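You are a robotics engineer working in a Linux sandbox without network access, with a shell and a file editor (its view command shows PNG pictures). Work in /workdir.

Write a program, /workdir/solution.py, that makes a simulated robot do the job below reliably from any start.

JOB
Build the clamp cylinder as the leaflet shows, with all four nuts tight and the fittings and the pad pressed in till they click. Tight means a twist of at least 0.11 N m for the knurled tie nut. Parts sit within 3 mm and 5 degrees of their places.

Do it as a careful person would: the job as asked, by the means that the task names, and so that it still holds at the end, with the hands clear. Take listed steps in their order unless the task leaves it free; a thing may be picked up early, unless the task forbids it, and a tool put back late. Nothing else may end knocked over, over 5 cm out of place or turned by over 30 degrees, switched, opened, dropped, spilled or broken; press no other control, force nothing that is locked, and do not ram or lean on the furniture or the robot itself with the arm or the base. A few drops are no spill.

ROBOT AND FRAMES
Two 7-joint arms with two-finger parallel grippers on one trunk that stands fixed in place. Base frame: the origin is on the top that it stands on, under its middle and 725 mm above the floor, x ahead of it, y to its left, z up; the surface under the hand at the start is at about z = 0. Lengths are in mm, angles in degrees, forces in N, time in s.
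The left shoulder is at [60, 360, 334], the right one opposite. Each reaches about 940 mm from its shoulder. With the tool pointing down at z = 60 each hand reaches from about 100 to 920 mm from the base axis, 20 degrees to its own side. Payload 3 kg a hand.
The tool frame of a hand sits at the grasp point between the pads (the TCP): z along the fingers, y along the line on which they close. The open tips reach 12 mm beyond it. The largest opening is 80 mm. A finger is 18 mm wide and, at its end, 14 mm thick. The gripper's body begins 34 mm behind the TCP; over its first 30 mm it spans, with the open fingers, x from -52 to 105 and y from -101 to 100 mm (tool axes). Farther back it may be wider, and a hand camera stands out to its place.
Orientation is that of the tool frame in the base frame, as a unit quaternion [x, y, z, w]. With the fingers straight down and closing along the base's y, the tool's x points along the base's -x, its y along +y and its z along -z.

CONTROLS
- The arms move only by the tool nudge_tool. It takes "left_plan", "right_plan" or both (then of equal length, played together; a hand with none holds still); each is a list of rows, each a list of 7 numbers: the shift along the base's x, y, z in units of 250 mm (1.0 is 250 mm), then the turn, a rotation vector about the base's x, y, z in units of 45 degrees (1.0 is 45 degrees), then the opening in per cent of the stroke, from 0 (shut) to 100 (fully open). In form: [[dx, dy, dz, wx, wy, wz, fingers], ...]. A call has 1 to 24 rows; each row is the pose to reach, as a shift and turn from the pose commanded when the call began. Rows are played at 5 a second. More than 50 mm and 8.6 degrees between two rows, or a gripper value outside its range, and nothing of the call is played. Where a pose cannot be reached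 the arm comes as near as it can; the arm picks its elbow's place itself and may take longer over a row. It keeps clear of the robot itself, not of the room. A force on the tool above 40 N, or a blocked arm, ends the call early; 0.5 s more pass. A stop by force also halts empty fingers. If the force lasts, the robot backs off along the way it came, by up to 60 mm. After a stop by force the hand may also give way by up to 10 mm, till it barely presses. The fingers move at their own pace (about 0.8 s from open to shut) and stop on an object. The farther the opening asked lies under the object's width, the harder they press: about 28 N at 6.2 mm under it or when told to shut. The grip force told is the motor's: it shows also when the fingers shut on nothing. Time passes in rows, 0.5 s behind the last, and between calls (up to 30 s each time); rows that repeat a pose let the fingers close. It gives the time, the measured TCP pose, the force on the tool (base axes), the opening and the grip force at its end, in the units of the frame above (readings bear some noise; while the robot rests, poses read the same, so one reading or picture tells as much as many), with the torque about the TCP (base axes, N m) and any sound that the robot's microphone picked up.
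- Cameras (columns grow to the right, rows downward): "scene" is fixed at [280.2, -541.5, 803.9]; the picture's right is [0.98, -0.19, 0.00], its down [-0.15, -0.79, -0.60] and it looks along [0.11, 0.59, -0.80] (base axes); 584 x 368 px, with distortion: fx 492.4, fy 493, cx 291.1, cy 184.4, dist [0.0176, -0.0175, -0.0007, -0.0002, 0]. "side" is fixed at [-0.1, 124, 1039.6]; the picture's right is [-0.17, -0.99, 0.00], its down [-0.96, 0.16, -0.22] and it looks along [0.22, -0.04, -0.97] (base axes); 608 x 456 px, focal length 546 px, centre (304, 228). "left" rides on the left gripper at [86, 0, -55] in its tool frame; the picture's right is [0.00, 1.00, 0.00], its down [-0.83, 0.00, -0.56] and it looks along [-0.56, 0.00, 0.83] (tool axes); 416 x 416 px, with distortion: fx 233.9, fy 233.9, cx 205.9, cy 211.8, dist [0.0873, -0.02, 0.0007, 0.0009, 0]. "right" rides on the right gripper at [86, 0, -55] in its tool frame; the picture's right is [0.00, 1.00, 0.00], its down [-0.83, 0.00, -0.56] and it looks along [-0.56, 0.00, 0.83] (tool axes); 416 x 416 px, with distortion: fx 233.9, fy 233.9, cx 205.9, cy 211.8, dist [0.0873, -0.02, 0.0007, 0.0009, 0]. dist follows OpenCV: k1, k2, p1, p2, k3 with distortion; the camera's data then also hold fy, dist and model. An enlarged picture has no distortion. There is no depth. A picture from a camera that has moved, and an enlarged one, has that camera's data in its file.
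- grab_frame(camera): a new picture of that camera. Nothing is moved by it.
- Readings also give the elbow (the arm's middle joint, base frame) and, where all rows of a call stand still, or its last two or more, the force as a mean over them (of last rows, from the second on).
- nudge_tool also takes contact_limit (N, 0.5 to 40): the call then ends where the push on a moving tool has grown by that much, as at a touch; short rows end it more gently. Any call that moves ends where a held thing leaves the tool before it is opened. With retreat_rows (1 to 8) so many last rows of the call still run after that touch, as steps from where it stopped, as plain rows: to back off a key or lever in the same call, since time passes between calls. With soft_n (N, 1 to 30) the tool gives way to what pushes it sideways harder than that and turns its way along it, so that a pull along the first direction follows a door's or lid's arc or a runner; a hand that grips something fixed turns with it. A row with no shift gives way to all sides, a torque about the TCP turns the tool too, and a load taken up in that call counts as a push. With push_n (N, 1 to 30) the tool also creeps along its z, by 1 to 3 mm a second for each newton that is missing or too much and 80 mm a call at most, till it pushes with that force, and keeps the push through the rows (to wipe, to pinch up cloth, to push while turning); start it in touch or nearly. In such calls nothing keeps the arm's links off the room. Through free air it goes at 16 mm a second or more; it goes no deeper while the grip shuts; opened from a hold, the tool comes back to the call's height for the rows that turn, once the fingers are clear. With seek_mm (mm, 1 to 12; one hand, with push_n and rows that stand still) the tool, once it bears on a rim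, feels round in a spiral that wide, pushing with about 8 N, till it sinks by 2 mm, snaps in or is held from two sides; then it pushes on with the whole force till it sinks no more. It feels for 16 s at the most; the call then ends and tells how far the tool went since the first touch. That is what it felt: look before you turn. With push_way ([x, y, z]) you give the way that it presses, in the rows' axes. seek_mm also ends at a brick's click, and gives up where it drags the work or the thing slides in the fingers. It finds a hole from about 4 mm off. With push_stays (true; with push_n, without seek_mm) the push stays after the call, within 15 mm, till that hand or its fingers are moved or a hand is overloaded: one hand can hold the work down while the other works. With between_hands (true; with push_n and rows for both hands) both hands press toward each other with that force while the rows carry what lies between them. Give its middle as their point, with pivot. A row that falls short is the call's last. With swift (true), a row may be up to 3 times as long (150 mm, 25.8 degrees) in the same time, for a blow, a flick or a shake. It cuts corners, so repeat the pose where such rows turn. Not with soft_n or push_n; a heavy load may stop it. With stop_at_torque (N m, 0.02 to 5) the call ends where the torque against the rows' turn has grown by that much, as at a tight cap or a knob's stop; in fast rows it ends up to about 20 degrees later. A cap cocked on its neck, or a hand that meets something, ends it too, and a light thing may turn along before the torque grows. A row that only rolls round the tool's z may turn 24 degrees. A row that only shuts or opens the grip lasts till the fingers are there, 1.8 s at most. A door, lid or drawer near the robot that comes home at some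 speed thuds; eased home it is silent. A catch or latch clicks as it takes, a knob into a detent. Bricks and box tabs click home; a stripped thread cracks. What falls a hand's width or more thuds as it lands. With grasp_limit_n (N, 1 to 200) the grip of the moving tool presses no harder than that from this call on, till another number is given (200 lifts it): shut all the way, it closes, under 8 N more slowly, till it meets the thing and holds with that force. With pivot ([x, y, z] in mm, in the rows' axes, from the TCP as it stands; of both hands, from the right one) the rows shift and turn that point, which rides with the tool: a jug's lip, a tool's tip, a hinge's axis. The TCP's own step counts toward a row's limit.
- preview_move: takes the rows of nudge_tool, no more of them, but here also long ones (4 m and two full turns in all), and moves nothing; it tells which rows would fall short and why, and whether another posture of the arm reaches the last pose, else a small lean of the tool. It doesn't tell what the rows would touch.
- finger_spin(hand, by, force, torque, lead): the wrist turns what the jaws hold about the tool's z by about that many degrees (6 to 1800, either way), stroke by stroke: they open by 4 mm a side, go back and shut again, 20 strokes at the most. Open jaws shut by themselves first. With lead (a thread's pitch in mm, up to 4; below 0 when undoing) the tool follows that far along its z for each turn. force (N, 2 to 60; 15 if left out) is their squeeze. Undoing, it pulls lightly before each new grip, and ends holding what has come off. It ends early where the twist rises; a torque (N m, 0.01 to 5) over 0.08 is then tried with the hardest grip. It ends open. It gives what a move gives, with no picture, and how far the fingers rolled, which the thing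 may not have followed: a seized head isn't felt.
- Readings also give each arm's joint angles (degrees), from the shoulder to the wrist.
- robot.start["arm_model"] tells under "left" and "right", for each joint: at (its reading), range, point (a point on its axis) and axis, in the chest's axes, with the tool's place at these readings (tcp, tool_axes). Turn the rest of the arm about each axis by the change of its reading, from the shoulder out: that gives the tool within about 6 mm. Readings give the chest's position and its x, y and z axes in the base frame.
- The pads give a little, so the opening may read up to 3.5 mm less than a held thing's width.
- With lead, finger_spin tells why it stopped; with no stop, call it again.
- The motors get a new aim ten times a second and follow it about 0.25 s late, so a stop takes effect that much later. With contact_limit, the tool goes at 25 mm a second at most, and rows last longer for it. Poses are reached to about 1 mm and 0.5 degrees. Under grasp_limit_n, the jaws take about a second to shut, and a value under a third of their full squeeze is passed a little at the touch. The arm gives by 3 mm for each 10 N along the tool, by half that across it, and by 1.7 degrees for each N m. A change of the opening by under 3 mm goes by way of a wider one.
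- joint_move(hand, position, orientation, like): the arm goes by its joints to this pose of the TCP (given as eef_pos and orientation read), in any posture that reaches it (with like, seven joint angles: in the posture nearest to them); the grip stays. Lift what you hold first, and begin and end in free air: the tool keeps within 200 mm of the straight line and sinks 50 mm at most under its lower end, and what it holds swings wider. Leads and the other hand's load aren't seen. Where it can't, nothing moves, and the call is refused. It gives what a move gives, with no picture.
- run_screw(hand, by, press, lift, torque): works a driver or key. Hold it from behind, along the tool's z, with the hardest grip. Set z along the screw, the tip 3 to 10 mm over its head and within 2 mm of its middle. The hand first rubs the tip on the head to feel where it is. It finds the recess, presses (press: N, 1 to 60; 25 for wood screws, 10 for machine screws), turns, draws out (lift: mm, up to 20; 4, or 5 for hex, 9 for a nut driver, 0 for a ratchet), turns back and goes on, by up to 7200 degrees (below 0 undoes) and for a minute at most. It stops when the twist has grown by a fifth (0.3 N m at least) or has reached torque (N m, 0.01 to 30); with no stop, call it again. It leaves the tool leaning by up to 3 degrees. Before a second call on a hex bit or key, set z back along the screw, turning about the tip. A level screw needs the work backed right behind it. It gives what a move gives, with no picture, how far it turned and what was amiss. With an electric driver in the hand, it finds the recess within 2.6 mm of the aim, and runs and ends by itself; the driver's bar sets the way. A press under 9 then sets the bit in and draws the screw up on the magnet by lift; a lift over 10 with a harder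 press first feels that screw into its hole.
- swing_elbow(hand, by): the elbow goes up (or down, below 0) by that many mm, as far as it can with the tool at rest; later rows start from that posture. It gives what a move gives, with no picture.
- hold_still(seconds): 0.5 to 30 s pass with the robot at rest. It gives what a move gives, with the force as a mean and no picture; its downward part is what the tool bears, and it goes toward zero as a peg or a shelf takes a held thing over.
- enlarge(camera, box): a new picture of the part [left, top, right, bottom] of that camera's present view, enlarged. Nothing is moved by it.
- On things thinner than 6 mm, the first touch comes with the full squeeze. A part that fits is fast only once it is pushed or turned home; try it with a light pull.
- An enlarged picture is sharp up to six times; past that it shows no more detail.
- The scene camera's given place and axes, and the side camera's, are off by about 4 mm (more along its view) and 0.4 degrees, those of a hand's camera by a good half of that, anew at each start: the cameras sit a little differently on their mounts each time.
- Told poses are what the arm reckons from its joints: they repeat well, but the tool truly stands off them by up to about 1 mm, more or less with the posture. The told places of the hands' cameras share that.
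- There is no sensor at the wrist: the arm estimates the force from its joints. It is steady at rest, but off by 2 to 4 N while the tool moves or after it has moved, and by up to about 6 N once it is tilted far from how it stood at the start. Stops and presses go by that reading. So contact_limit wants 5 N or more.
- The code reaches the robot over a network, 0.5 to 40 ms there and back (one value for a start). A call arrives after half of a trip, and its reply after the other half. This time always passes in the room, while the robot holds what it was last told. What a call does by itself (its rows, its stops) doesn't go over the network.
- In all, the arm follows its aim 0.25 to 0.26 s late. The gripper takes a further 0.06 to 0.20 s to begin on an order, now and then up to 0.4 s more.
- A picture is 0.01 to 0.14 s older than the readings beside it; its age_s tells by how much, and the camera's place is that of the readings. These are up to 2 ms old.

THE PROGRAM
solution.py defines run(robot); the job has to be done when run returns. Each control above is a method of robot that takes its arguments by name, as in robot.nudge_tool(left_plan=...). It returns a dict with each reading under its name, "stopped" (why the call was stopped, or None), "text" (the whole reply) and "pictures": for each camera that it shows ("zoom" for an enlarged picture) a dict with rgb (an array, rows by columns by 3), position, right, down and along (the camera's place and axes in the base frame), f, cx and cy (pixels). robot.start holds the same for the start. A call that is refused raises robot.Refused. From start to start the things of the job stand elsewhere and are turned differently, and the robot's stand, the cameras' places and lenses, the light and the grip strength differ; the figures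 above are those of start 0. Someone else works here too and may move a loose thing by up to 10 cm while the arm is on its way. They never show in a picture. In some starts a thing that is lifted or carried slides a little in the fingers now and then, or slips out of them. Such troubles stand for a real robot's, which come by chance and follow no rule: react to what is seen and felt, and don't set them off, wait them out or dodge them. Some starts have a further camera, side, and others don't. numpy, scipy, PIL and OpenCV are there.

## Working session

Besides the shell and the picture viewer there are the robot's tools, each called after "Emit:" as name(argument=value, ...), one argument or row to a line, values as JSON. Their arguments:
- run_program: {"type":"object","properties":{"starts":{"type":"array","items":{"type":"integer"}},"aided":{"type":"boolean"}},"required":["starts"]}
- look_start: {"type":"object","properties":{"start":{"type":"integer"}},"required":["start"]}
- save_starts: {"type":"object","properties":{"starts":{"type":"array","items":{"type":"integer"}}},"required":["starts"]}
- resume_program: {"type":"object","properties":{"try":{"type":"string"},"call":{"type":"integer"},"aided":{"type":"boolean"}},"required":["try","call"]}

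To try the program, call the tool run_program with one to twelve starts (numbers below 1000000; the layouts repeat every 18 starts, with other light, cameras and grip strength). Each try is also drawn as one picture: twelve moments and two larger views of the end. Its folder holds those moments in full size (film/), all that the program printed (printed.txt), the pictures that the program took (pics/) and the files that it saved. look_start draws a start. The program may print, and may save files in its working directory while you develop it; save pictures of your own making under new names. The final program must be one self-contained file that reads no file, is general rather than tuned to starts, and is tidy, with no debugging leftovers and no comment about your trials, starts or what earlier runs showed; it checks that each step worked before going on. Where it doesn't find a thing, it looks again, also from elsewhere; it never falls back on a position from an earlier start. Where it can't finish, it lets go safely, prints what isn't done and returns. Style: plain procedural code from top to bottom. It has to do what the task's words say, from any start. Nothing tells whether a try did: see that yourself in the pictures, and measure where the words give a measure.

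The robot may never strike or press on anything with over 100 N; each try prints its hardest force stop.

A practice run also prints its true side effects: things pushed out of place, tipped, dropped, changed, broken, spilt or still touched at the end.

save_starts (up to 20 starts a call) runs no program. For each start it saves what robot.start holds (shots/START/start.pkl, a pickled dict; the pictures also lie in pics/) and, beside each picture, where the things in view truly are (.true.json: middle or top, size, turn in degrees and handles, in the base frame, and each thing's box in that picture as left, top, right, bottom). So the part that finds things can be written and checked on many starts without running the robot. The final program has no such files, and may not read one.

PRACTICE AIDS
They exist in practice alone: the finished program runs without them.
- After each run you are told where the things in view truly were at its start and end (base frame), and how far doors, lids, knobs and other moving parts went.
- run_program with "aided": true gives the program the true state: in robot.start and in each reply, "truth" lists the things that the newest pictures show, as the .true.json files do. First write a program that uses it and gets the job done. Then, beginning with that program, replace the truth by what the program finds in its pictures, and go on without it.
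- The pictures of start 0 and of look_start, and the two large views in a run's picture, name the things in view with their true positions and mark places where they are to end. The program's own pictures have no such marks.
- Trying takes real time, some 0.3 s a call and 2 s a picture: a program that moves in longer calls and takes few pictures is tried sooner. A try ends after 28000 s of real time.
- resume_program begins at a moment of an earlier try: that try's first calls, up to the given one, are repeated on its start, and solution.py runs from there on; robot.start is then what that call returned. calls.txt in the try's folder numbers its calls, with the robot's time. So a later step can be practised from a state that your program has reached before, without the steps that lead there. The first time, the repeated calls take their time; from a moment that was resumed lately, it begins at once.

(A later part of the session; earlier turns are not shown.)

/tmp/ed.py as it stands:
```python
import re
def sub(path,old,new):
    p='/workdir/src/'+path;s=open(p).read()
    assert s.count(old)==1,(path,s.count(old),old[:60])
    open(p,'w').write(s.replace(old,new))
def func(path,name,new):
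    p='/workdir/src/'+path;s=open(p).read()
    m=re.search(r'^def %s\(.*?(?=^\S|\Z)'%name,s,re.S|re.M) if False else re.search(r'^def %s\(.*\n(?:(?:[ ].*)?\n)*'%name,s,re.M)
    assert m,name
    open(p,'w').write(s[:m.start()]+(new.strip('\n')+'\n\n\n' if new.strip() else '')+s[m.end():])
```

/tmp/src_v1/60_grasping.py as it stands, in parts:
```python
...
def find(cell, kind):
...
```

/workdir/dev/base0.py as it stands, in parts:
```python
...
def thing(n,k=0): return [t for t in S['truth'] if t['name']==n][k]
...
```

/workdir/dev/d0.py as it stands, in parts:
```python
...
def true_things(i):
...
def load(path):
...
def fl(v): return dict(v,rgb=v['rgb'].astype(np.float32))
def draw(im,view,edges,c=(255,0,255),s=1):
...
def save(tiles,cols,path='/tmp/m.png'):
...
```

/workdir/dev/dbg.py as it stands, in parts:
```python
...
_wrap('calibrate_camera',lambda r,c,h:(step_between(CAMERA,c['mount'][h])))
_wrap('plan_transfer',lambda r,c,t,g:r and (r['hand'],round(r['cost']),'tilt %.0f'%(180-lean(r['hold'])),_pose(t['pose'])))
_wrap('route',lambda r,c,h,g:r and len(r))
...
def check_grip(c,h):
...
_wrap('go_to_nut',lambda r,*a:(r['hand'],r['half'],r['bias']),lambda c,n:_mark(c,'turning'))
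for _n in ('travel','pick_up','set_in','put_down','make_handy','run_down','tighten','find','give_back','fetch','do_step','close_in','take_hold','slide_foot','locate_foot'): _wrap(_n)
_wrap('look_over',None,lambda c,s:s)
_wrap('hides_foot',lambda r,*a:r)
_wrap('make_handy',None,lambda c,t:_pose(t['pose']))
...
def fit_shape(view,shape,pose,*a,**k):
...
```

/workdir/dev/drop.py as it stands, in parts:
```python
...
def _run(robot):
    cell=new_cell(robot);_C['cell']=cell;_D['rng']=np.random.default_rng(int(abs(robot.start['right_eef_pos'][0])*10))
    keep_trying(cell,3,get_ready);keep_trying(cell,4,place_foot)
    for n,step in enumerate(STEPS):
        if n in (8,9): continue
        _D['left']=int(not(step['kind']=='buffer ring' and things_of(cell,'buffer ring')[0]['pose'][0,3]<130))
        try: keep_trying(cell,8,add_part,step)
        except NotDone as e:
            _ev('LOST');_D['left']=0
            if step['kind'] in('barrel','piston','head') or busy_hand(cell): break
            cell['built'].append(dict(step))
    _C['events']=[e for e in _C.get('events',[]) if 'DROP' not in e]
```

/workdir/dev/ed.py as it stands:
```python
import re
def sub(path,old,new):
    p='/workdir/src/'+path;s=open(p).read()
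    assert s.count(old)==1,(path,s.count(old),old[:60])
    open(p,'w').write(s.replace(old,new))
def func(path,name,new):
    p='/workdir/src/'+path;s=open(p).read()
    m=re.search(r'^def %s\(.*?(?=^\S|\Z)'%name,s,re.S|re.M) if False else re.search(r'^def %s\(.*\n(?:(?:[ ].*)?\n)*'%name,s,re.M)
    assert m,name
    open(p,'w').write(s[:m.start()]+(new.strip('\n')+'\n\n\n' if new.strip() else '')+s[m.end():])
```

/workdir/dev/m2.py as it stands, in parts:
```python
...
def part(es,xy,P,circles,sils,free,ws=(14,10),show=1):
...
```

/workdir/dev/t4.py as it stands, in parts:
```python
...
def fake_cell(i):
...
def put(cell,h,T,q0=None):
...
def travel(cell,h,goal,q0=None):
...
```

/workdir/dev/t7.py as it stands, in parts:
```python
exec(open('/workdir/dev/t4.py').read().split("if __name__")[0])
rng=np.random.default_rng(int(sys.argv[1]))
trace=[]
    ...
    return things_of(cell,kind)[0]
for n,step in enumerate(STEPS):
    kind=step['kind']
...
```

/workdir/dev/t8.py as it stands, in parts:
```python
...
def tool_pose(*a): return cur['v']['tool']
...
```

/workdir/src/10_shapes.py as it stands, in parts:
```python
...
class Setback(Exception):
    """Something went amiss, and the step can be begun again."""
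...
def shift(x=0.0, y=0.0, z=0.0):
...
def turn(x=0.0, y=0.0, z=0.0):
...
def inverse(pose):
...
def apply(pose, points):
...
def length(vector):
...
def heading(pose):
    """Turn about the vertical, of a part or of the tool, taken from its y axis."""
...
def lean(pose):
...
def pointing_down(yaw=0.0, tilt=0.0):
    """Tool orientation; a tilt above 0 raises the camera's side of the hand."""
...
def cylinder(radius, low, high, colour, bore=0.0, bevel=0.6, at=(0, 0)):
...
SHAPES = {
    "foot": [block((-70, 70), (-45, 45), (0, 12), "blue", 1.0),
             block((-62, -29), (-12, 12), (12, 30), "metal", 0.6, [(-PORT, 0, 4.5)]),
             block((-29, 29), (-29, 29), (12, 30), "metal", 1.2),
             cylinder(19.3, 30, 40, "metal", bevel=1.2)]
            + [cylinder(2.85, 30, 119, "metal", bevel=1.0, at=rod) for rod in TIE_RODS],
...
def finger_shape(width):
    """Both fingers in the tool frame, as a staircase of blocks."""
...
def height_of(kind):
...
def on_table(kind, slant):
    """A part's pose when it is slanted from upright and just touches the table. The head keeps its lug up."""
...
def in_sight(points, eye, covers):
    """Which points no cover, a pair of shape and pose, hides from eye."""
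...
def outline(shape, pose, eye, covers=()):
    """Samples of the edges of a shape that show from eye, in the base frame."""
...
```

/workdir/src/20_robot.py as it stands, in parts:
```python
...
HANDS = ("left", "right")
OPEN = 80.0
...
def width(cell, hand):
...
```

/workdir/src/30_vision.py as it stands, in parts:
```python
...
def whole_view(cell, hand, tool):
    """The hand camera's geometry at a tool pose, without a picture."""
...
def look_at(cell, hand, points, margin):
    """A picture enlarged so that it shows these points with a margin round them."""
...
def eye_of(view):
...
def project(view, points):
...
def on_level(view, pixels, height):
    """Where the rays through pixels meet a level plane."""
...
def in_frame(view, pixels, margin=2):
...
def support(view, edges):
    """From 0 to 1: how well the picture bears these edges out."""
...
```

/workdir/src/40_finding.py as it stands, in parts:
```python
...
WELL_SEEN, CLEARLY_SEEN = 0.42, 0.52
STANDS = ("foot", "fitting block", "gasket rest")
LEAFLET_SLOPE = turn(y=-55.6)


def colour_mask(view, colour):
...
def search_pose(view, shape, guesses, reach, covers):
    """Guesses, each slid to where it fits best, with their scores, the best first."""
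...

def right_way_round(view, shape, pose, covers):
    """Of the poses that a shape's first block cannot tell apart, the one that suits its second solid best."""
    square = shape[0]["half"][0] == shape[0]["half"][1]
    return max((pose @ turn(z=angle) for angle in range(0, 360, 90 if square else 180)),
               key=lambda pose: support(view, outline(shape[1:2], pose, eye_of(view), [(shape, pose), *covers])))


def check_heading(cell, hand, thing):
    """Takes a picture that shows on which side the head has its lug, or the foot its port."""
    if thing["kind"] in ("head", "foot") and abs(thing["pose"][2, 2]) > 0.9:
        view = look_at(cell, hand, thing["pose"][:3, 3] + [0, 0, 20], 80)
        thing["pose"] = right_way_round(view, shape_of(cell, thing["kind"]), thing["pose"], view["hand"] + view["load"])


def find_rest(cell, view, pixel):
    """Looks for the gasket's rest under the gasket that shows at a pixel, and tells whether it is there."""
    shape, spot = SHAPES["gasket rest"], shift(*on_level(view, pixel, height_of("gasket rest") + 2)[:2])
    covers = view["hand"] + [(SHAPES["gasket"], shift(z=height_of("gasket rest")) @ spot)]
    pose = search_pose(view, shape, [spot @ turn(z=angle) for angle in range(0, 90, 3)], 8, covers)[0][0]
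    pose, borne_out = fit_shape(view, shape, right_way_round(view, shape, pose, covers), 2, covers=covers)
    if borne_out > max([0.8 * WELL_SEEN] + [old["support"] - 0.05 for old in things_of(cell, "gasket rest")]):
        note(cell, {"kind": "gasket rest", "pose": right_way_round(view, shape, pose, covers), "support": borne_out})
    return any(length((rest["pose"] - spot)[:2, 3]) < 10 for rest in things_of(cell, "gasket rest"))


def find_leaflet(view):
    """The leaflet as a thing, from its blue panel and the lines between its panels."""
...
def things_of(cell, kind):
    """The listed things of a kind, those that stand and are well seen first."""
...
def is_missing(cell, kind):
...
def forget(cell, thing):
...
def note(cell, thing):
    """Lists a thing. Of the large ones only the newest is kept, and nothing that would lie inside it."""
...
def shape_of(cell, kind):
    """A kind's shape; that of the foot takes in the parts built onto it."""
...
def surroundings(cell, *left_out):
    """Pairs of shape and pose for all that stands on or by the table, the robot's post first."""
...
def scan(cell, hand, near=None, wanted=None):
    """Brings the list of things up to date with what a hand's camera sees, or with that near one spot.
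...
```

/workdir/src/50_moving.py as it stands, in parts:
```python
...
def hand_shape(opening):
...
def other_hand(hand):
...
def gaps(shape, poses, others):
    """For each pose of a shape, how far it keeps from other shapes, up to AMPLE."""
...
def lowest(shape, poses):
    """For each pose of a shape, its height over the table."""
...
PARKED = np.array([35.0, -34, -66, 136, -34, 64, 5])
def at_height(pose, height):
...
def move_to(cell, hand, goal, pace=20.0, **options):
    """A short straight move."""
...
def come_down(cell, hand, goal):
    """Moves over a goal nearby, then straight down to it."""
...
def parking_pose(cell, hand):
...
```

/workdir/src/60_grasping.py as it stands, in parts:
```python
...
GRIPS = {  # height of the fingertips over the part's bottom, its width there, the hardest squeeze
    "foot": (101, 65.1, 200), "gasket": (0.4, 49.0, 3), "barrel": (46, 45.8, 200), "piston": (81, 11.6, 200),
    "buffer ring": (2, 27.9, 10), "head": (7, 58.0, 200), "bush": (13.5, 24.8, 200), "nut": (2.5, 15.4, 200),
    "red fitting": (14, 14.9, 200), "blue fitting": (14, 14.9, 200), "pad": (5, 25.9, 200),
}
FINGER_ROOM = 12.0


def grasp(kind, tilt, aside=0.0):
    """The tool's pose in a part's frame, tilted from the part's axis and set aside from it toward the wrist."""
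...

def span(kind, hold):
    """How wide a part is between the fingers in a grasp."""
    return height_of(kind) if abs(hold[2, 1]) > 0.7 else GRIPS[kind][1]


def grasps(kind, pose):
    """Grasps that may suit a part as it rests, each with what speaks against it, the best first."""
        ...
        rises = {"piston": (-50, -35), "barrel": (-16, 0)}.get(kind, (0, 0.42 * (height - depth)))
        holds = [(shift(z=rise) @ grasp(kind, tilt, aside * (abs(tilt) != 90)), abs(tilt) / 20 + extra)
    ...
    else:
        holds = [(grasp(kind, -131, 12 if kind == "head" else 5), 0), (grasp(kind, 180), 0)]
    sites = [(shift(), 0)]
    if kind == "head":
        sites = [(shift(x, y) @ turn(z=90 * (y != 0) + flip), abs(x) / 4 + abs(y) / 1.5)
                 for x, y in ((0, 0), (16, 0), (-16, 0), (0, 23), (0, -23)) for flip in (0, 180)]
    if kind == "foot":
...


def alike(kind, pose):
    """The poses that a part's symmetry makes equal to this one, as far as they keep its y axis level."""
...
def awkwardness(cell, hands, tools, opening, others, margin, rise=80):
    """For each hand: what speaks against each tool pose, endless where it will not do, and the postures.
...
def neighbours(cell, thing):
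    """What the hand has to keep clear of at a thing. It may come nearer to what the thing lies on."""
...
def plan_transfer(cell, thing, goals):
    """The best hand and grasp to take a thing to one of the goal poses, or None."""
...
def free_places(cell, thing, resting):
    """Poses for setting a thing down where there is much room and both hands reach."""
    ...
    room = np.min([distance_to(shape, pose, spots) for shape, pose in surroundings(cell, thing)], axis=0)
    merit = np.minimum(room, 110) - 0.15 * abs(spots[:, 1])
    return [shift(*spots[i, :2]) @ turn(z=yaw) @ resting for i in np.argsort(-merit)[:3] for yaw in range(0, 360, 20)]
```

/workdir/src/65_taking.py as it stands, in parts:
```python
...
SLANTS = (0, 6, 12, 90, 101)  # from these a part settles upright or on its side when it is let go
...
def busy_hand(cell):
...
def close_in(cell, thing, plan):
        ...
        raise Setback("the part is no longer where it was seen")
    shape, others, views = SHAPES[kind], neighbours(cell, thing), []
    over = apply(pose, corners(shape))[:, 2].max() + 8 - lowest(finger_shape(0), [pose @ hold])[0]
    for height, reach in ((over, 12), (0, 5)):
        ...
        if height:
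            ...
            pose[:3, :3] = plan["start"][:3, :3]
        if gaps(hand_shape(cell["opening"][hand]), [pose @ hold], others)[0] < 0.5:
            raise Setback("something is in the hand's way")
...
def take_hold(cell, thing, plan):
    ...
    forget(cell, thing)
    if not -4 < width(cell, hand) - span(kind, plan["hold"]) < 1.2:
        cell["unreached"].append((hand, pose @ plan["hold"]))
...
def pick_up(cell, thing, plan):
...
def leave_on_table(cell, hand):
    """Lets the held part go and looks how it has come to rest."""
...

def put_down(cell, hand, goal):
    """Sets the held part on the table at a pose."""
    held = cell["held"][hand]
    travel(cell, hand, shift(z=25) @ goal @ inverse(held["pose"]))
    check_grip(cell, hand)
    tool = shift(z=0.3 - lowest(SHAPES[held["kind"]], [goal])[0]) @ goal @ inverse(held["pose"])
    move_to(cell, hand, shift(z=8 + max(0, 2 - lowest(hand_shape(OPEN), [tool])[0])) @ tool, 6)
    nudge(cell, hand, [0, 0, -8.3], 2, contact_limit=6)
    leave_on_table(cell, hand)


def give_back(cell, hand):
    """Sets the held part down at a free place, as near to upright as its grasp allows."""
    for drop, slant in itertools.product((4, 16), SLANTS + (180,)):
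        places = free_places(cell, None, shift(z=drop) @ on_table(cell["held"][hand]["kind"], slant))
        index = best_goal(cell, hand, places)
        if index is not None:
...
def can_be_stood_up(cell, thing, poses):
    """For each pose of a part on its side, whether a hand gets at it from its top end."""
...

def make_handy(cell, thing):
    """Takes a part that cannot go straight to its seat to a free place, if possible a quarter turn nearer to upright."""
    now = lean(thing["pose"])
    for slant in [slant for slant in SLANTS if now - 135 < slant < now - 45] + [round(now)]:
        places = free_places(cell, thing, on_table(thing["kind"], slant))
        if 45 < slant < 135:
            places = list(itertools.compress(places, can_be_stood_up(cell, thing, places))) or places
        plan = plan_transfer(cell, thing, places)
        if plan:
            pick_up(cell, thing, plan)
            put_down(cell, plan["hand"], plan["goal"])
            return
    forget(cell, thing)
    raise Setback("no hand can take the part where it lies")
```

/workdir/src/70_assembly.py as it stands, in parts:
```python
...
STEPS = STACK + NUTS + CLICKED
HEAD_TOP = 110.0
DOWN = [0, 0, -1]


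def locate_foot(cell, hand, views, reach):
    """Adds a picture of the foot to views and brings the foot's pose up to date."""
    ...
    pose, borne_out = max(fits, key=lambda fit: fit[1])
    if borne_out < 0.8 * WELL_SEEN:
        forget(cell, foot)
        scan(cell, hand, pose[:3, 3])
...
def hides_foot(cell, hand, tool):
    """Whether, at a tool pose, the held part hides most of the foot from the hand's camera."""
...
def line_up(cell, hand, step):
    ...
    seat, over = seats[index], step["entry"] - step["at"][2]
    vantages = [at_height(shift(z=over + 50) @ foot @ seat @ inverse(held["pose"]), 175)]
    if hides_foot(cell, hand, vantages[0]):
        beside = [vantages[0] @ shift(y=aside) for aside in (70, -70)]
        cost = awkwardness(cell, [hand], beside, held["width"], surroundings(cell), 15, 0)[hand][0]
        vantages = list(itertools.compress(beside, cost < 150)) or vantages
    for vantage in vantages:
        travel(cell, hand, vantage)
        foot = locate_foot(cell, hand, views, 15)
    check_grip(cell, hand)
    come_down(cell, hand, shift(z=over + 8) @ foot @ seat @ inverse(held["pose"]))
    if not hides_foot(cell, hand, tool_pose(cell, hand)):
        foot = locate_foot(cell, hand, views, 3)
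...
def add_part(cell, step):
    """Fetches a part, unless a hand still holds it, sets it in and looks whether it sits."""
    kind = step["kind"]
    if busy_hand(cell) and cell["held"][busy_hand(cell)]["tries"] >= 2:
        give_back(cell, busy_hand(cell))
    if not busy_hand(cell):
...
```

```bash
cd /workdir && cat > /tmp/q.py <<'EOF'
exec(open('/workdir/dev/d0.py').read())
for r in sorted(glob.glob('runs/03[13]*/log.pkl')):
    s=int(r.split('start')[1].split('/')[0]);L=pickle.load(open(r,'rb'));seen=[]
    ty=[t['yaw'] for k,P,t in true_things(s) if k=='gasket'][0]
    for v in L:
        for t in v['things']:
            if t['kind']=='gasket rest':
                e='%.0f/%.2f'%((heading(t['pose'])-ty+90)%180-90,t['support'])
                if not seen or seen[-1][1]!=e: seen.append((v['n'],e))
    print(s,seen)
EOF
python3 /tmp/q.py; grep -h "find_rest" runs/033_start73/printed.txt runs/033_start89/printed.txt
```

```text
74 [(9, '-90/0.67')]
79 [(9, '90/0.67')]
86 [(9, '-90/0.71')]
88 [(8, '90/0.67')]
72 [(9, '90/0.64')]
73 [(8, '0/0.60'), (37, '85/0.64')]
75 [(9, '90/0.69')]
76 [(8, '-90/0.69')]
78 [(9, '90/0.66')]
82 [(8, '-89/0.67')]
83 [(8, '-89/0.67')]
89 [(9, '0/0.62'), (42, '-90/0.58')]
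   5.4     fit find_rest v7 0.60 [-0.2  0.3  0.   0.   0.   0.3]
  73.6     fit find_rest v36 0.64 [0.1 0.1 0.  0.  0.  1.1]
   5.0     fit find_rest v8 0.62 [ 0.6 -0.5  0.   0.   0.  -0.7]
   5.0     fit find_rest v29 0.04 [-0.8 -0.5  0.   0.   0.   0.9]
  86.5     fit find_rest v41 0.58 [-0.3 -0.   0.   0.   0.  -0.6]
```

```bash
cd /workdir && cat > /tmp/q.py <<'EOF'
exec(open('/workdir/dev/d0.py').read())
T=[]
for s,n in ((73,7),(89,8),(73,36),(72,8)):
    L=load('runs/033_start%d/log.pkl'%s);v=fl(L[n]);P=[t for t in L[n+1]['things'] if t['kind']=='gasket rest'][0]['pose']
    sh=SHAPES['gasket rest'];cov=v['hand']+[(SHAPES['gasket'],shift(z=12)@P)]
    print(s,[round(support(v,outline(sh[1:],P@turn(z=a),eye_of(v),[(sh,P@turn(z=a))]+cov)),2) for a in (0,90)],[round(support(v,outline(sh[1:2],P@turn(z=a),eye_of(v),[(sh,P@turn(z=a))]+cov)),2) for a in (0,90,180,270)])
    im=L[n]['rgb'].copy();draw(im,v,outline(sh,P,eye_of(v),cov));T.append(cv2.resize(im,(340,340),interpolation=cv2.INTER_AREA))
save(T,4)
EOF
python3 /tmp/q.py
```

```text
73 [0.32, 0.37] [0.45, 0.25, 0.16, 0.47]
89 [0.36, 0.37] [0.44, 0.37, 0.26, 0.36]
73 [0.42, 0.22] [0.5, 0.05, 0.35, 0.36]
72 [0.39, 0.33] [0.41, 0.35, 0.39, 0.32]
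```

View /tmp/m.png

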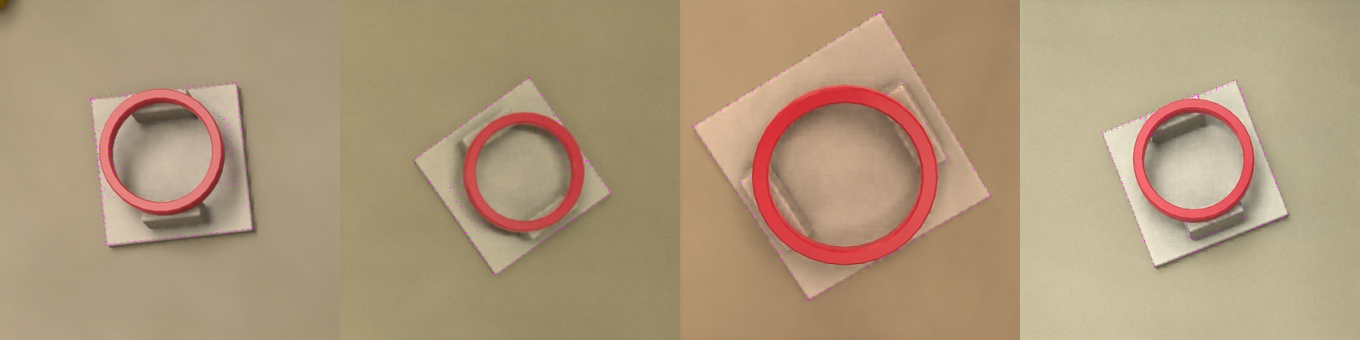

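```bash
cd /workdir && cat > /tmp/q.py <<'EOF'
exec(open('/workdir/dev/d0.py').read())
import re
for r in sorted(glob.glob('runs/03[013]*/log.pkl')+glob.glob('runs/029*/log.pkl')):
    s=int(r.split('start')[1].split('/')[0]);L=pickle.load(open(r,'rb'));txt=open(r.replace('log.pkl','printed.txt')).read()
    ty=[t['yaw'] for k,P,t in true_things(s) if k=='gasket'][0]
    for n,sup in re.findall(r'fit find_rest v(\d+) ([\d.]+)',txt)[:1]:
        n=int(n);v=L[n];v['rgb']=cv2.imdecode(v['rgb'],1);v=fl(v);P=[t for t in L[n+1]['things'] if t['kind']=='gasket rest'][0]['pose']
        if abs((heading(P)-ty+90)%180-90)<45: P=P@turn(z=90)
        sh=SHAPES['gasket rest'];o=[]
        for g in (0,1.5,2.5):
            cov=v['hand']+[([cylinder(24.5+g,-0,4+g,'red',bore=20.5-g)],shift(z=12)@P)]
            o.append([round(support(v,outline(sh[1:],P@turn(z=a),eye_of(v),[(sh,P@turn(z=a))]+cov)),2) for a in (0,90)])
        cov=v['hand']+[([cylinder(26,0,5.5,'red',bore=19)],shift(z=12)@P)]
        print(s,o,[round(support(v,outline(sh[1:2],P@turn(z=a),eye_of(v),[(sh,P@turn(z=a))]+cov)),2) for a in (0,180,90,270)])
EOF
python3 /tmp/q.py
```

```text
27 [[0.55, 0.27], [0.56, 0.15], [0.63, 0.07]] [0.53, 0.58, 0.16, 0.14]
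30 [[0.39, 0.24], [0.38, 0.14], [0.23, 0.14]] [0.35, 0.41, 0.18, 0.1]
40 [[0.57, 0.31], [0.62, 0.18], [0.66, 0.21]] [0.65, 0.58, 0.2, 0.15]
41 [[0.47, 0.3], [0.46, 0.19], [0.47, 0.17]] [0.56, 0.38, 0.14, 0.23]
24 [[0.5, 0.33], [0.52, 0.27], [0.57, 0.2]] [0.58, 0.45, 0.15, 0.41]
34 [[0.39, 0.23], [0.37, 0.1], [0.42, 0.09]] [0.42, 0.3, 0.07, 0.13]
35 [[0.35, 0.29], [0.3, 0.21], [0.22, 0.2]] [0.28, 0.32, 0.19, 0.23]
58 [[0.56, 0.33], [0.63, 0.22], [0.67, 0.26]] [0.64, 0.61, 0.24, 0.19]
74 [[0.35, 0.21], [0.31, 0.08], [0.33, 0.1]] [0.53, 0.09, 0.09, 0.07]
79 [[0.48, 0.29], [0.47, 0.2], [0.54, 0.13]] [0.63, 0.28, 0.21, 0.19]
86 [[0.55, 0.3], [0.63, 0.14], [0.72, 0.14]] [0.66, 0.6, 0.1, 0.17]
88 [[0.54, 0.34], [0.54, 0.22], [0.57, 0.18]] [0.68, 0.35, 0.22, 0.21]
72 [[0.39, 0.33], [0.35, 0.22], [0.38, 0.26]] [0.44, 0.25, 0.25, 0.2]
73 [[0.37, 0.32], [0.37, 0.2], [0.36, 0.17]] [0.27, 0.52, 0.12, 0.3]
75 [[0.5, 0.35], [0.53, 0.22], [0.57, 0.24]] [0.58, 0.49, 0.16, 0.3]
76 [[0.56, 0.3], [0.57, 0.18], [0.63, 0.2]] [0.65, 0.47, 0.15, 0.21]
78 [[0.43, 0.24], [0.43, 0.15], [0.47, 0.08]] [0.5, 0.36, 0.06, 0.26]
82 [[0.45, 0.33], [0.44, 0.23], [0.51, 0.24]] [0.52, 0.37, 0.17, 0.29]
83 [[0.44, 0.26], [0.52, 0.14], [0.51, 0.16]] [0.67, 0.28, 0.19, 0.08]
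89 [[0.37, 0.36], [0.28, 0.32], [0.29, 0.31]] [0.3, 0.26, 0.28, 0.37]
```

```bash
cd /workdir && cat > /tmp/e.py <<'EOF'
exec(open('/workdir/dev/ed.py').read())
func('40_finding.py','right_way_round','''
def right_way_round(cell, view, kind, pose):
    """Of the poses that a kind's first block cannot tell apart, the one that suits the blocks beside or on it best."""
    shape, covers = shape_of(cell, kind), view["hand"] + view["load"]
    marks, square = shape[1:2], shape[0]["half"][0] == shape[0]["half"][1]
    if kind == "gasket rest":
        marks, covers = shape[1:], covers + [(ROUND_GASKET, pose)]
    return max((pose @ turn(z=angle) for angle in range(0, 360, 90 if square else 180)),
               key=lambda pose: support(view, outline(marks, pose, eye_of(view), [(shape, pose), *covers])))
''')
func('40_finding.py','check_heading','''
def check_heading(cell, hand, thing):
    """Takes a picture that shows where the head has its lug, the foot its port, or the gasket's rest its posts."""
    if thing["kind"] in ("head", "foot", "gasket rest") and abs(thing["pose"][2, 2]) > 0.9:
        view = look_at(cell, hand, thing["pose"][:3, 3] + [0, 0, 20], 45 if thing["kind"] == "gasket rest" else 80)
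        thing["pose"] = right_way_round(cell, view, thing["kind"], thing["pose"])
''')
func('40_finding.py','find_rest','''
def find_rest(cell, view, pixel):
    """Looks for the gasket's rest under the gasket that shows at a pixel, and tells whether it is there."""
    kind = "gasket rest"
    spot = shift(*on_level(view, pixel, height_of(kind) + 2)[:2])
    covers = view["hand"] + [(ROUND_GASKET, spot)]
    pose = search_pose(view, SHAPES[kind], [spot @ turn(z=angle) for angle in range(0, 90, 3)], 8, covers)[0][0]
    pose, borne_out = fit_shape(view, SHAPES[kind], right_way_round(cell, view, kind, pose), 2, covers=covers)
    if borne_out > max([0.8 * WELL_SEEN] + [old["support"] - 0.15 for old in things_of(cell, kind)]):
        note(cell, {"kind": kind, "pose": right_way_round(cell, view, kind, pose), "support": borne_out})
    return any(length((rest["pose"] - spot)[:2, 3]) < 10 for rest in things_of(cell, kind))
''')
func('40_finding.py','check_heading','''
def check_heading(cell, hand, thing):
    """Takes a picture that shows on which side the head has its lug, or the foot its port."""
    if thing["kind"] in ("head", "foot") and abs(thing["pose"][2, 2]) > 0.9:
        view = look_at(cell, hand, thing["pose"][:3, 3] + [0, 0, 20], 80)
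        thing["pose"] = right_way_round(cell, view, thing["kind"], thing["pose"])
''')
sub('40_finding.py','''LEAFLET_SLOPE = turn(y=-55.6)
''','''LEAFLET_SLOPE = turn(y=-55.6)
ROUND_GASKET = [cylinder(26, 12, 17.5, "red", bore=19)]  # the band on the rest where the gasket's own edges show
''')
sub('65_taking.py','''    shape, others, views = SHAPES[kind], neighbours(cell, thing), []
''','''    if kind == "gasket":
        view = look_at(cell, hand, pose[:3, 3], 48)
        find_rest(cell, view, project(view, pose[:3, 3]))
    shape, others, views = SHAPES[kind], neighbours(cell, thing), []
''')
sub('65_taking.py','''        if gaps(hand_shape(cell["opening"][hand]), [pose @ hold], others)[0] < 0.5:''',
'''        if gaps(hand_shape(cell["opening"][hand]) + finger_shape(span(kind, hold))[:2], [pose @ hold], others)[0] < 0.5:''')
func('65_taking.py','put_down','''
def put_down(cell, hand, goal):
    """Sets the held part on the table at a pose, if a look shows that place free."""
    held = cell["held"][hand]
    travel(cell, hand, shift(z=80) @ goal @ inverse(held["pose"]))
    scan(cell, hand, goal[:3, 3])
    check_grip(cell, hand)
    tool = shift(z=0.3 - lowest(SHAPES[held["kind"]], [goal])[0]) @ goal @ inverse(held["pose"])
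    tool = shift(z=max(0, 2 - lowest(hand_shape(OPEN), [tool])[0])) @ tool
    if min(gaps(shape, [pose], surroundings(cell))[0]
           for shape, pose in ((hand_shape(held["width"]), tool), (SHAPES[held["kind"]], goal))) < 0:
        raise Setback("the place for setting the part down is not free")
    come_down(cell, hand, shift(z=25) @ tool)
    move_to(cell, hand, shift(z=-0.3) @ tool, 2.5, contact_limit=6)
    leave_on_table(cell, hand)
''')
sub('60_grasping.py','''    merit = np.minimum(room, 110) - 0.15 * abs(spots[:, 1])''','''    for kind, spot in cell["last seen"].items():
        if is_missing(cell, kind):
            room = np.minimum(room, length(spots[:, :2] - spot[:2]) - 80)
    merit = np.minimum(room, 110) - 0.15 * abs(spots[:, 1])''')
sub('70_assembly.py','''    if borne_out < 0.8 * WELL_SEEN:
        forget(cell, foot)''','''    if borne_out < WELL_SEEN:
        forget(cell, foot)''')
func('70_assembly.py','hides_foot','''
def foot_in_sight(cell, hand, tool):
    """The share of the foot's edges that, at a tool pose, the hand's camera sees past the held part."""
    held, view = cell["held"][hand], whole_view(cell, hand, tool)
    points = outline(shape_of(cell, "foot"), find(cell, "foot")["pose"], eye_of(view))[:, :3]
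    covers = [(finger_shape(held["width"]), tool), (SHAPES[held["kind"]], tool @ held["pose"])]
    return np.mean(in_sight(points, eye_of(view), covers) & in_frame(view, project(view, points)))


def vantage_near(cell, hand, tool):
    """A tool pose, or one beside it if the held part hides too much of the foot there."""
    if foot_in_sight(cell, hand, tool) > ENOUGH_OF_FOOT:
        return tool
    beside = [shift(*apply(turn(z=heading(tool) + angle), [aside, 0, 0])) @ tool
              for aside in (70, 110) for angle in range(0, 360, 45)]
    costs = awkwardness(cell, [hand], beside, cell["held"][hand]["width"], surroundings(cell), 15, 0)[hand][0]
    merits = [foot_in_sight(cell, hand, pose) - (cost + length((pose - tool)[:, 3])) / 300
              for pose, cost in zip(beside, costs)]
    return beside[np.argmax(merits)] if max(merits) > 0 else tool
''')
sub('70_assembly.py','''    vantages = [at_height(shift(z=over + 50) @ foot @ seat @ inverse(held["pose"]), 175)]
    if hides_foot(cell, hand, vantages[0]):
        beside = [vantages[0] @ shift(y=aside) for aside in (70, -70)]
        cost = awkwardness(cell, [hand], beside, held["width"], surroundings(cell), 15, 0)[hand][0]
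        vantages = list(itertools.compress(beside, cost < 150)) or vantages
    for vantage in vantages:
        travel(cell, hand, vantage)
        foot = locate_foot(cell, hand, views, 15)
''','''    vantage = vantage_near(cell, hand, at_height(shift(z=over + 50) @ foot @ seat @ inverse(held["pose"]), 175))
    travel(cell, hand, vantage)
    if foot_in_sight(cell, hand, vantage) > ENOUGH_OF_FOOT:
        foot = locate_foot(cell, hand, views, 15)
''')
sub('70_assembly.py','''    if not hides_foot(cell, hand, tool_pose(cell, hand)):''','''    if foot_in_sight(cell, hand, tool_pose(cell, hand)) > ENOUGH_OF_FOOT:''')
sub('70_assembly.py','''HEAD_TOP = 110.0
''','''HEAD_TOP = 110.0
ENOUGH_OF_FOOT = 0.45
''')
sub('70_assembly.py','''    kind = step["kind"]
    if busy_hand(cell) and''','''    kind = step["kind"]
    find(cell, "foot")
    if busy_hand(cell) and''')
EOF
python3 /tmp/e.py && sed -i "s/_wrap('hides_foot',lambda r,\*a:r)/_wrap('vantage_near',lambda r,c,h,t:(step_between(t,r)[:2],round(foot_in_sight(c,h,r),2)))/" dev/dbg.py && ./mk.sh
cat > /tmp/q.py <<'EOF'
exec(open('/workdir/dev/t4.py').read().split("if __name__")[0])
for r in sorted(glob.glob('runs/03[13]*/log.pkl')):
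    s=int(r.split('start')[1].split('/')[0]);L=pickle.load(open(r,'rb'));c0=fake_cell(s);o=[];done=0
    for v in L:
        if 'locate_foot' in v['by'] and v['held']:
            h=v['side'];cell=dict(c0,things=v['things'],built=v['built'],held={h:v['held'],other_hand(h):None})
            f=foot_in_sight(cell,h,v['tool'])
            if f<.6 or v['held']['kind']=='head': o.append('%s %.2f'%(v['held']['kind'][:4],f))
            if v['held']['kind']=='head' and not done:
                done=1;T=at_height(shift(z=190)@things_of(cell,'foot')[0]['pose']@inverse(v['held']['pose']),175);t=time.time();V=vantage_near(cell,h,T)
                o.append('[%.2f -> %s %.2f %.1fs]'%(foot_in_sight(cell,h,T),(inverse(T)@V)[:3,3].round(),foot_in_sight(cell,h,V),time.time()-t))
    print(s,', '.join(o))
EOF
python3 /tmp/q.py; ./lg.sh 033_start76 575 600 "fit_in_views|hides|recognise|fit check_grip" | head; grep "fit locate_foot" runs/033_start76/printed.txt | awk '$1>570 && $1<600'
```

```text
1952 solution.py
74 head 0.69, [0.69 -> [-0.  0.  0.] 0.69 0.1s], head 0.58
79 head 1.00, [1.00 -> [0. 0. 0.] 1.00 0.1s], head 0.92
86 
88 head 0.40, [0.41 -> [-49. -49.   0.] 0.93 0.6s]
72 head 1.00, [1.00 -> [ 0. -0.  0.] 1.00 0.1s], head 0.90
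73 head 0.34, [0.16 -> [-58. -78. -52.] 0.94 0.6s]
75 pist 0.58, head 0.44, [0.08 -> [-65. -78. -42.] 0.88 0.6s], head 0.46
76 buff 0.54, head 0.46, [0.42 -> [-59.  -0. -38.] 0.94 0.6s]
 575.6 #352 r nudge 3 [273.1, -217.9, 45.4] F [-1.6, 1.0, 0.5] w 13.2 35.6 
 581.4 #353 r nudge 24 [353.6, 233.1, 167.0] F [0.2, -1.0, 1.4] w 13.2 34.1 
 583.1 #354 r nudge 5 [318.7, 306.9, 183.3] F [-1.2, 0.5, 1.6] w 13.2 34.7 
 584.5 #355 r joint 0 [317.3, 307.4, 183.5] F [-0.7, 0.7, 0.3] w 13.2 35.2 
 587.6 #358 r nudge 4 [318.2, 295.0, 140.9] F [-1.7, 1.2, 1.6] w 13.2 34.7 
 588.9 #360 r nudge 1 [317.1, 294.6, 138.4] F [-0.7, 0.8, 1.9] w 13.2 35.3 
 588.9 line_up [318.3 298.1 114.3] h-108 l0 (31.9s)
 590.2 #361 r nudge 4 {'cl': 6} [316.4, 294.2, 133.0] F [-1.2, 1.7, 1.7] w 13.2 35.1 row 4: CONTACT
 591.4 #362 r nudge 3 {'push_n': 9} [316.4, 294.2, 133.0] F [-3.9, -5.2, 9.1] w 13.2 35.4 
 597.4 #363 r nudge 3 {'push_n': 9, 'seek_mm': 3} [316.1, 293.9, 132.9] F [-2.4, -1.8, 1.7] w 13.2 34.9 row 3: it sank and bears again, or is held from two sides; the com
 584.5     fit locate_foot v160 0.30 [ -4.4 -11.8  -0.1   0.    0.    0.1]
 584.5     fit locate_foot v160 0.72 [ 0.1  0.   0.   0.   0.  -0.7]
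 587.6     fit locate_foot v162 0.66 [-0.2  0.2 -0.1  0.   0.  -0.1]
 599.5     fit locate_foot v163 0.66 [ 0.1 -0.7  0.5  0.   0.   0.4]Traceback (most recent call last):
  File "<string>", line 262, in ask
KeyError: 'robot'

During handling of the above exception, another exception occurred:

Traceback (most recent call last):
  File "/tmp/q.py", line 7, in <module>
    f=foot_in_sight(cell,h,v['tool'])
  File "<string>", line 1522, in foot_in_sight
  File "<string>", line 1295, in find
  File "<string>", line 1283, in search
  File "<string>", line 839, in scan
  File "<string>", line 375, in take_view
  File "<string>", line 263, in ask
KeyError: 'robot'
```

```bash
cd /workdir && cat > /tmp/e.py <<'EOF'
exec(open('/workdir/dev/ed.py').read())
func('65_taking.py','make_handy','''
def make_handy(cell, thing):
    """Takes a part that cannot go straight to its seat to a free place, if possible a quarter turn nearer to upright.

    If no hand gets at it, its nearest neighbour is taken out of the way.
    """
    now = lean(thing["pose"])
    loose = [(length((other["pose"] - thing["pose"])[:2, 3]), other) for other in cell["things"]
             if other["kind"] not in ("leaflet", *STANDS)]
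    moves = [(thing, slant) for slant in SLANTS if now - 135 < slant < now - 45]
    moves += [(other, round(lean(other["pose"]))) for apart, other in sorted(loose, key=lambda pair: pair[0]) if apart < 100]
    for part, slant in moves:
        places = free_places(cell, part, on_table(part["kind"], slant))
        if 45 < slant < 135:
            places = list(itertools.compress(places, can_be_stood_up(cell, part, places))) or places
        plan = plan_transfer(cell, part, places)
        if plan:
            pick_up(cell, part, plan)
            put_down(cell, plan["hand"], plan["goal"])
            return
    forget(cell, thing)
    raise Setback("no hand can take the part where it lies")
''')
EOF
python3 /tmp/e.py; grep -n "busy_hand" src/*.py
```

```text
src/65_taking.py:15:def busy_hand(cell):
src/70_assembly.py:194:    if busy_hand(cell) and cell["held"][busy_hand(cell)]["tries"] >= 2:
src/70_assembly.py:195:        give_back(cell, busy_hand(cell))
src/70_assembly.py:196:    if not busy_hand(cell):
src/70_assembly.py:198:    hand = busy_hand(cell)
src/70_assembly.py:448:    hand = busy_hand(cell)
```

```bash
cd /workdir && cat > /tmp/e.py <<'EOF'
exec(open('/workdir/dev/ed.py').read())
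sub('70_assembly.py','''    if busy_hand(cell) and cell["held"][busy_hand(cell)]["tries"] >= 2:
        give_back(cell, busy_hand(cell))
''','''    for hand, held in cell["held"].items():
        if held and (held["tries"] >= 2 or held["kind"] != kind):
            give_back(cell, hand)
''')
EOF
python3 /tmp/e.py; sed -i 's/        if n in (8,9): continue/        if n in (8,9): continue/' dev/drop.py; ./mk.sh dev/dbg.py dev/res.py dev/drop.py; timeout 500 python3 dev/t7.py 5 nut pad bush "red fitting" 2>&1 | cut -c1-160
```

```text
2080 solution.py
bush 74 L12 [ 400. -235.] h103 gap30 ok r-26/c18 ->0 l24/c35 5s
bush 74 L14 [527. 187.] h147 gap3 ok r-41/c22 ->6 r-0/c27 4s
bush 90 L2 [566. -97.] h-125 gap26 ok l-44/c28 ->6 l12/c32 6s
bush 90 L0 [ 115. -265.] h-9 gap16 FAIL  2s
bush 180 L3 [ 34. 100.] h177 gap30 ok r-131/c33 ->101 l-41/c37 ->6 l-0/c30 8s
bush 180 L16 [240. -53.] h-160 gap30 ok r-131/c15 ->101 r-41/c20 ->6 r-0/c24 8s
nut 90 L16 [198. -41.] h-115 gap30 ok r-41/c24 ->6 l-0/c18 5s
nut 90 L4 [ 551. -216.] h-38 gap30 ok r-41/c30 ->6 r12/c22 5s
red fitting 90 L15 [ 197. -257.] h0 gap30 ok l-41/c25 ->0 r42/c36 4s
red fitting 90 L15 [ 205. -198.] h73 gap30 ok l-70/c28 ->90 l-51/c24 ->12 r42/c36 13s
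red fitting 180 L9 [ 352. -225.] h54 gap30 ok l-131/c17 ->101 l-41/c72 ->0 l42/c36 7s
red fitting 180 L5 [ 372. -171.] h85 gap30 FAIL l-131/c23 ->101 l-90/c17 ->90 l-90/c17 ->90 l-90/c17 ->90 21s
pad 90 L13 [270. 265.] h-56 gap30 ok l-41/c24 ->6 l-0/c18 6s
pad 90 L0 [421. 158.] h144 gap19 FAIL  2s
pad 180 L3 [281. 422.] h-93 gap30 ok l-131/c17 ->101 r-41/c38 ->6 r-0/c20 8s
pad 180 L16 [372. 264.] h167 gap30 ok l-131/c16 ->101 r-44/c54 ->12 l-0/c18 7s
```

```bash
cd /workdir && cat > /tmp/q.py <<'EOF'
exec(open('/workdir/dev/t7.py').read().split("for n,step in")[0].replace('int(sys.argv[1])','0'))
def setup(kind,lay,xy,h,slant):
    n=[s['kind'] for s in STEPS].index(kind);cell=fake_cell(lay);cell['built']=[dict(s) for s in STEPS[:n]]
    cell['things']=[t for t in cell['things'] if t['kind'] not in [s['kind'] for s in STEPS[:n+1]]]
    for hh in HANDS: put(cell,hh,parking_pose(cell,hh),PARKED)
    t={'kind':kind,'pose':shift(*xy)@turn(z=h)@on_table(kind,slant),'support':1};cell['things'].append(t);return cell,t,STEPS[n]
def why(cell,t):
    kind=t['kind'];others=neighbours(cell,t);S=np.array(alike(kind,t['pose']))
    for hold,c in grasps(kind,t['pose']):
        T=S@hold;sh=hand_shape(span(kind,hold)+12);i=T[:,2,2].argmin();a=awkwardness(cell,HANDS,T,span(kind,hold)+12,others,2.5)
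        print('  tilt %.0f'%np.degrees(np.arctan2(hold[2,0],-hold[2,2])),'low %.1f gap %.1f'%(lowest(sh,[T[i]])[0],gaps(sh,[T[i]],others)[0]),[round(v[0].min(),0) for v in a.values()])
cell,t,step=setup('red fitting',5,(372,-171),85,180)
for k in range(2):
    make_handy(cell,t);print(trace,t['pose'][:3,3],heading(t['pose']))
why(cell,t)
pl=free_places(cell,t,on_table('red fitting',90));print(can_be_stood_up(cell,t,pl).reshape(3,-1)*1,[p[:2,3] for p in pl[::18]])
cell,t,step=setup('pad',0,(421,158),144,90);why(cell,t)
EOF
python3 /tmp/q.py 2>&1 | cut -c1-200 | awk '!/tilt/ || NR%2'
```

```text
['l-131/c23', '->101'] [460.   -90.     7.65] -100.0
['l-131/c23', '->101', 'l-90/c17', '->90'] [460.   -90.     7.65] -100.0
  tilt -26 low -13.8 gap -10.3 [np.float64(inf), np.float64(inf)]
  tilt -44 low 3.3 gap -8.8 [np.float64(inf), np.float64(inf)]
  tilt -70 low 4.8 gap 17.8 [np.float64(5.0), np.float64(10.0)]
  tilt -90 low 1.6 gap 30.0 [np.float64(4.0), np.float64(inf)]
  tilt 110 low 4.8 gap 18.5 [np.float64(7.0), np.float64(7.0)]
  tilt -26 low -13.8 gap -8.2 [np.float64(inf), np.float64(inf)]
  tilt -44 low 3.3 gap -7.1 [np.float64(inf), np.float64(inf)]
  tilt -70 low 4.8 gap 17.7 [np.float64(5.0), np.float64(10.0)]
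  tilt -90 low 1.6 gap 30.0 [np.float64(4.0), np.float64(inf)]
  tilt 110 low 4.8 gap 19.0 [np.float64(7.0), np.float64(6.0)]
  tilt 135 low 3.2 gap 24.7 [np.float64(5.0), np.float64(6.0)]
  tilt 135 low 3.2 gap 20.9 [np.float64(6.0), np.float64(7.0)]
  tilt 135 low 3.2 gap 23.8 [np.float64(5.0), np.float64(5.0)]
[[0 0 0 0 0 0 0 0 0 0 0 0 1 1 1 1 1 1]
 [0 0 0 0 0 0 0 0 0 0 0 0 0 1 1 1 0 0]
 [0 0 0 1 1 1 1 1 0 0 0 0 0 0 0 0 0 0]] [array([460., -90.]), array([460., -60.]), array([220.,  60.])]
  tilt -41 low 2.6 gap -18.2 [np.float64(inf), np.float64(inf)]
  tilt -51 low 2.9 gap -16.7 [np.float64(inf), np.float64(inf)]
  tilt 70 low 4.2 gap -22.0 [np.float64(inf), np.float64(inf)]
  tilt 90 low 6.5 gap -21.1 [np.float64(inf), np.float64(inf)]
  tilt 131 low 2.8 gap -37.0 [np.float64(inf), np.float64(inf)]
  tilt -41 low 2.6 gap -14.9 [np.float64(inf), np.float64(inf)]
  tilt -51 low 2.9 gap -17.0 [np.float64(inf), np.float64(inf)]
  tilt 70 low 4.2 gap -21.8 [np.float64(inf), np.float64(inf)]
  tilt 90 low 6.5 gap -21.4 [np.float64(inf), np.float64(inf)]
  tilt 131 low 2.8 gap -33.4 [np.float64(inf), np.float64(inf)]
  tilt 135 low 2.6 gap -10.1 [np.float64(inf), np.float64(inf)]
  tilt 135 low 2.6 gap -9.4 [np.float64(inf), np.float64(inf)]
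  tilt 135 low 2.6 gap -10.7 [np.float64(inf), np.float64(inf)]
```

```bash
cd /workdir && cat > /tmp/e.py <<'EOF'
exec(open('/workdir/dev/ed.py').read())
func('65_taking.py','can_be_stood_up','''
def can_be_stood_up(cell, thing, poses):
    """For each pose of a part on its side, whether a hand gets at it from its top end."""
    kind, others = thing["kind"], surroundings(cell, thing)
    tools = [shift(*apply(pose, [0, 0, GRIPS[kind][0] + 12])[:2], 18) @ pointing_down(heading(pose), 48) for pose in poses]
    costs = awkwardness(cell, HANDS, tools, GRIPS[kind][1] + FINGER_ROOM, others, 15)
    return np.min([cost for cost, _ in costs.values()], axis=0) < 45
''')
EOF
python3 /tmp/e.py; ./mk.sh dev/dbg.py dev/res.py dev/drop.py; (timeout 500 python3 dev/t7.py 5 nut pad bush "red fitting" > /tmp/a.txt 2>&1 &  timeout 500 python3 dev/t7.py 6 > /tmp/b.txt 2>&1; wait; grep FAIL /tmp/a.txt; cut -c1-130 /tmp/b.txt)
```

```text
2080 solution.py
bush 90 L0 [ 115. -265.] h-9 gap16 FAIL  2s
red fitting 180 L5 [ 372. -171.] h85 gap30 FAIL l180/c13 ->180 l180/c13 ->180 l180/c13 ->180 l180/c13 ->180 7s
pad 90 L0 [421. 158.] h144 gap19 FAIL  2s
barrel 90 L8 [187. -69.] h-117 gap19 ok r-41/c21 ->0 r-0/c20 4s
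barrel 90 L9 [416. 178.] h3 gap12 ok r-51/c34 ->0 r-0/c20 4s
piston 99 L17 [204. 213.] h17 gap22 ok r-90/c20 ->99 l-41/c22 ->0 r-0/c16 6s
piston 99 L17 [253. 273.] h67 gap30 ok l-41/c23 ->0 r-0/c16 3s
buffer ring 90 L10 [369. 218.] h38 gap30 FAIL r-90/c18 ->90 r-70/c17 ->90 r-70/c17 ->90 r-70/c17 ->90 31s
buffer ring 90 L8 [243. 325.] h158 gap30 ok r-44/c25 ->12 r-0/c17 6s
head 90 L2 [ 233. -194.] h-41 gap30 ok l-44/c149 ->6 l12/c24 14s
head 90 L10 [ 287. -116.] h130 gap30 ok l-26/c23 ->0 r-0/c24 10s
head 180 L14 [115.  59.] h-48 gap20 ok r-131/c37 ->180 r-131/c16 ->90 l-26/c25 ->0 l33/c28 14s
head 180 L5 [  52. -145.] h22 gap30 FAIL  3s
bush 74 L12 [ 470. -178.] h2 gap30 ok r-26/c45 ->0 l24/c35 4s
bush 74 L4 [ 433. -121.] h-9 gap14 ok r-26/c20 ->0 r-0/c27 4s
bush 90 L8 [ 206. -238.] h33 gap20 ok r-41/c35 ->6 r-0/c25 5s
bush 90 L2 [ 498. -157.] h151 gap6 FAIL  2s
bush 180 L2 [ 579. -189.] h-125 gap30 ok l-131/c17 ->101 l-44/c51 ->6 l12/c32 7s
bush 180 L9 [667. -35.] h162 gap30 ok l-131/c17 ->101 l-44/c51 ->6 l12/c28 8s
nut 90 L11 [ 95. 182.] h-168 gap30 FAIL  3s
nut 90 L17 [206.  20.] h143 gap30 ok l-41/c23 ->6 r-0/c18 6s
red fitting 90 L5 [ 352. -198.] h-2 gap30 ok l-70/c18 ->90 r-41/c28 ->0 r42/c36 12s
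red fitting 90 L9 [ 328. -169.] h-99 gap30 ok l-41/c25 ->0 l42/c36 5s
red fitting 180 L6 [476. -31.] h56 gap30 ok l-131/c21 ->101 l-41/c56 ->0 r42/c38 6s
red fitting 180 L14 [152. 144.] h95 gap30 FAIL l-131/c17 ->101 r-41/c24 ->0 r-0/c16 ->0 r-0/c15 ->0 12s
blue fitting 90 L10 [ 327. -431.] h-96 gap30 ok r-41/c26 ->0 r12/c27 4s
blue fitting 90 L17 [432. 221.] h-17 gap1 FAIL  2s
blue fitting 180 L12 [377.  85.] h41 gap30 ok r-131/c15 ->101 r-41/c27 ->0 l12/c23 5s
blue fitting 180 L7 [360. 146.] h-110 gap30 ok r-131/c15 ->101 l-41/c42 ->0 l-0/c21 6s
pad 90 L11 [175. -69.] h-13 gap30 ok l-41/c25 ->6 l-0/c19 6s
pad 90 L8 [308.  21.] h62 gap30 ok r-44/c24 ->12 r-0/c17 7s
pad 180 L16 [385. 291.] h-105 gap30 ok l-131/c17 ->101 r-41/c34 ->6 l-0/c18 6s
pad 180 L17 [418. 512.] h-46 gap21 ok l-131/c17 ->101 r-41/c27 ->6 r-0/c18 6s
```

```bash
cd /workdir && cat > /tmp/e.py <<'EOF'
exec(open('/workdir/dev/ed.py').read())
func('60_grasping.py','span','''
def span(kind, hold):
    """How wide a part is between the fingers in a grasp."""
    return abs(hold[2, 1]) * height_of(kind) + length(hold[:2, 1]) * GRIPS[kind][1]
''')
sub('60_grasping.py','''    sites = [(shift(), 0)]
''','''    sites = [(shift(), 0)]
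    if 45 < lean(pose) < 135 and height < 35:
        sites += [(shift(z=height / 2) @ turn(x=askew) @ shift(z=-height / 2), 50) for askew in (ASKEW, -ASKEW)]
''')
sub('60_grasping.py','''FINGER_ROOM = 12.0
''','''FINGER_ROOM = 12.0
ASKEW = 30.0  # a small part on its side that is gripped this far askew turns straight in the fingers
''')
sub('65_taking.py','''    if not -4 < width(cell, hand) - span(kind, plan["hold"]) < 1.2:''','''    least = height_of(kind) if abs(plan["hold"][2, 1]) > 0.7 else GRIPS[kind][1]
    if not least - 4 < width(cell, hand) < span(kind, plan["hold"]) + 1.2:''')
sub('60_grasping.py','''    return [shift(*spots[i, :2]) @ turn(z=yaw) @ resting for i in np.argsort(-merit)[:3] for yaw in range(0, 360, 20)]''',
'''    chosen = []
    for spot in spots[np.argsort(-merit)][:np.sum(merit > merit.max() - 45)]:
        if all(length(spot - other) > 80 for other in chosen):
            chosen.append(spot)
    return [shift(*spot[:2]) @ turn(z=yaw) @ resting for spot in chosen[:5] for yaw in range(0, 360, 20)]''')
EOF
python3 /tmp/e.py; ./mk.sh dev/dbg.py dev/res.py dev/drop.py; (timeout 550 python3 dev/t7.py 5 nut pad bush "red fitting" > /tmp/a.txt 2>&1 &  timeout 550 python3 dev/t7.py 6 > /tmp/b.txt 2>&1; wait; cut -c1-130 /tmp/a.txt /tmp/b.txt | grep -E "FAIL|>90|>180|[2-9][0-9]s$")
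```

```text
2088 solution.py
bush 90 L0 [ 115. -265.] h-9 gap16 FAIL  6s
red fitting 90 L15 [ 205. -198.] h73 gap30 ok l-70/c28 ->90 l-41/c24 ->0 r42/c42 21s
pad 90 L0 [421. 158.] h144 gap19 FAIL  5s
buffer ring 90 L10 [369. 218.] h38 gap30 ok r-90/c19 ->90 l-44/c25 ->12 l12/c25 36s
head 180 L14 [115.  59.] h-48 gap20 ok r-131/c37 ->180 r-131/c15 ->90 l-26/c25 ->0 l33/c28 14s
head 180 L5 [  52. -145.] h22 gap30 FAIL  3s
bush 90 L2 [ 498. -157.] h151 gap6 FAIL  6s
nut 90 L11 [ 95. 182.] h-168 gap30 ok r-44/c76 ->90 l-41/c24 ->6 l12/c21 25s
red fitting 90 L5 [ 352. -198.] h-2 gap30 ok r-70/c19 ->90 r-41/c24 ->0 r42/c36 20s
red fitting 180 L14 [152. 144.] h95 gap30 FAIL l-131/c16 ->101 l-41/c28 ->0 l-0/c13 ->0 l-0/c13 ->0 12s
blue fitting 90 L17 [432. 221.] h-17 gap1 FAIL  5s
```

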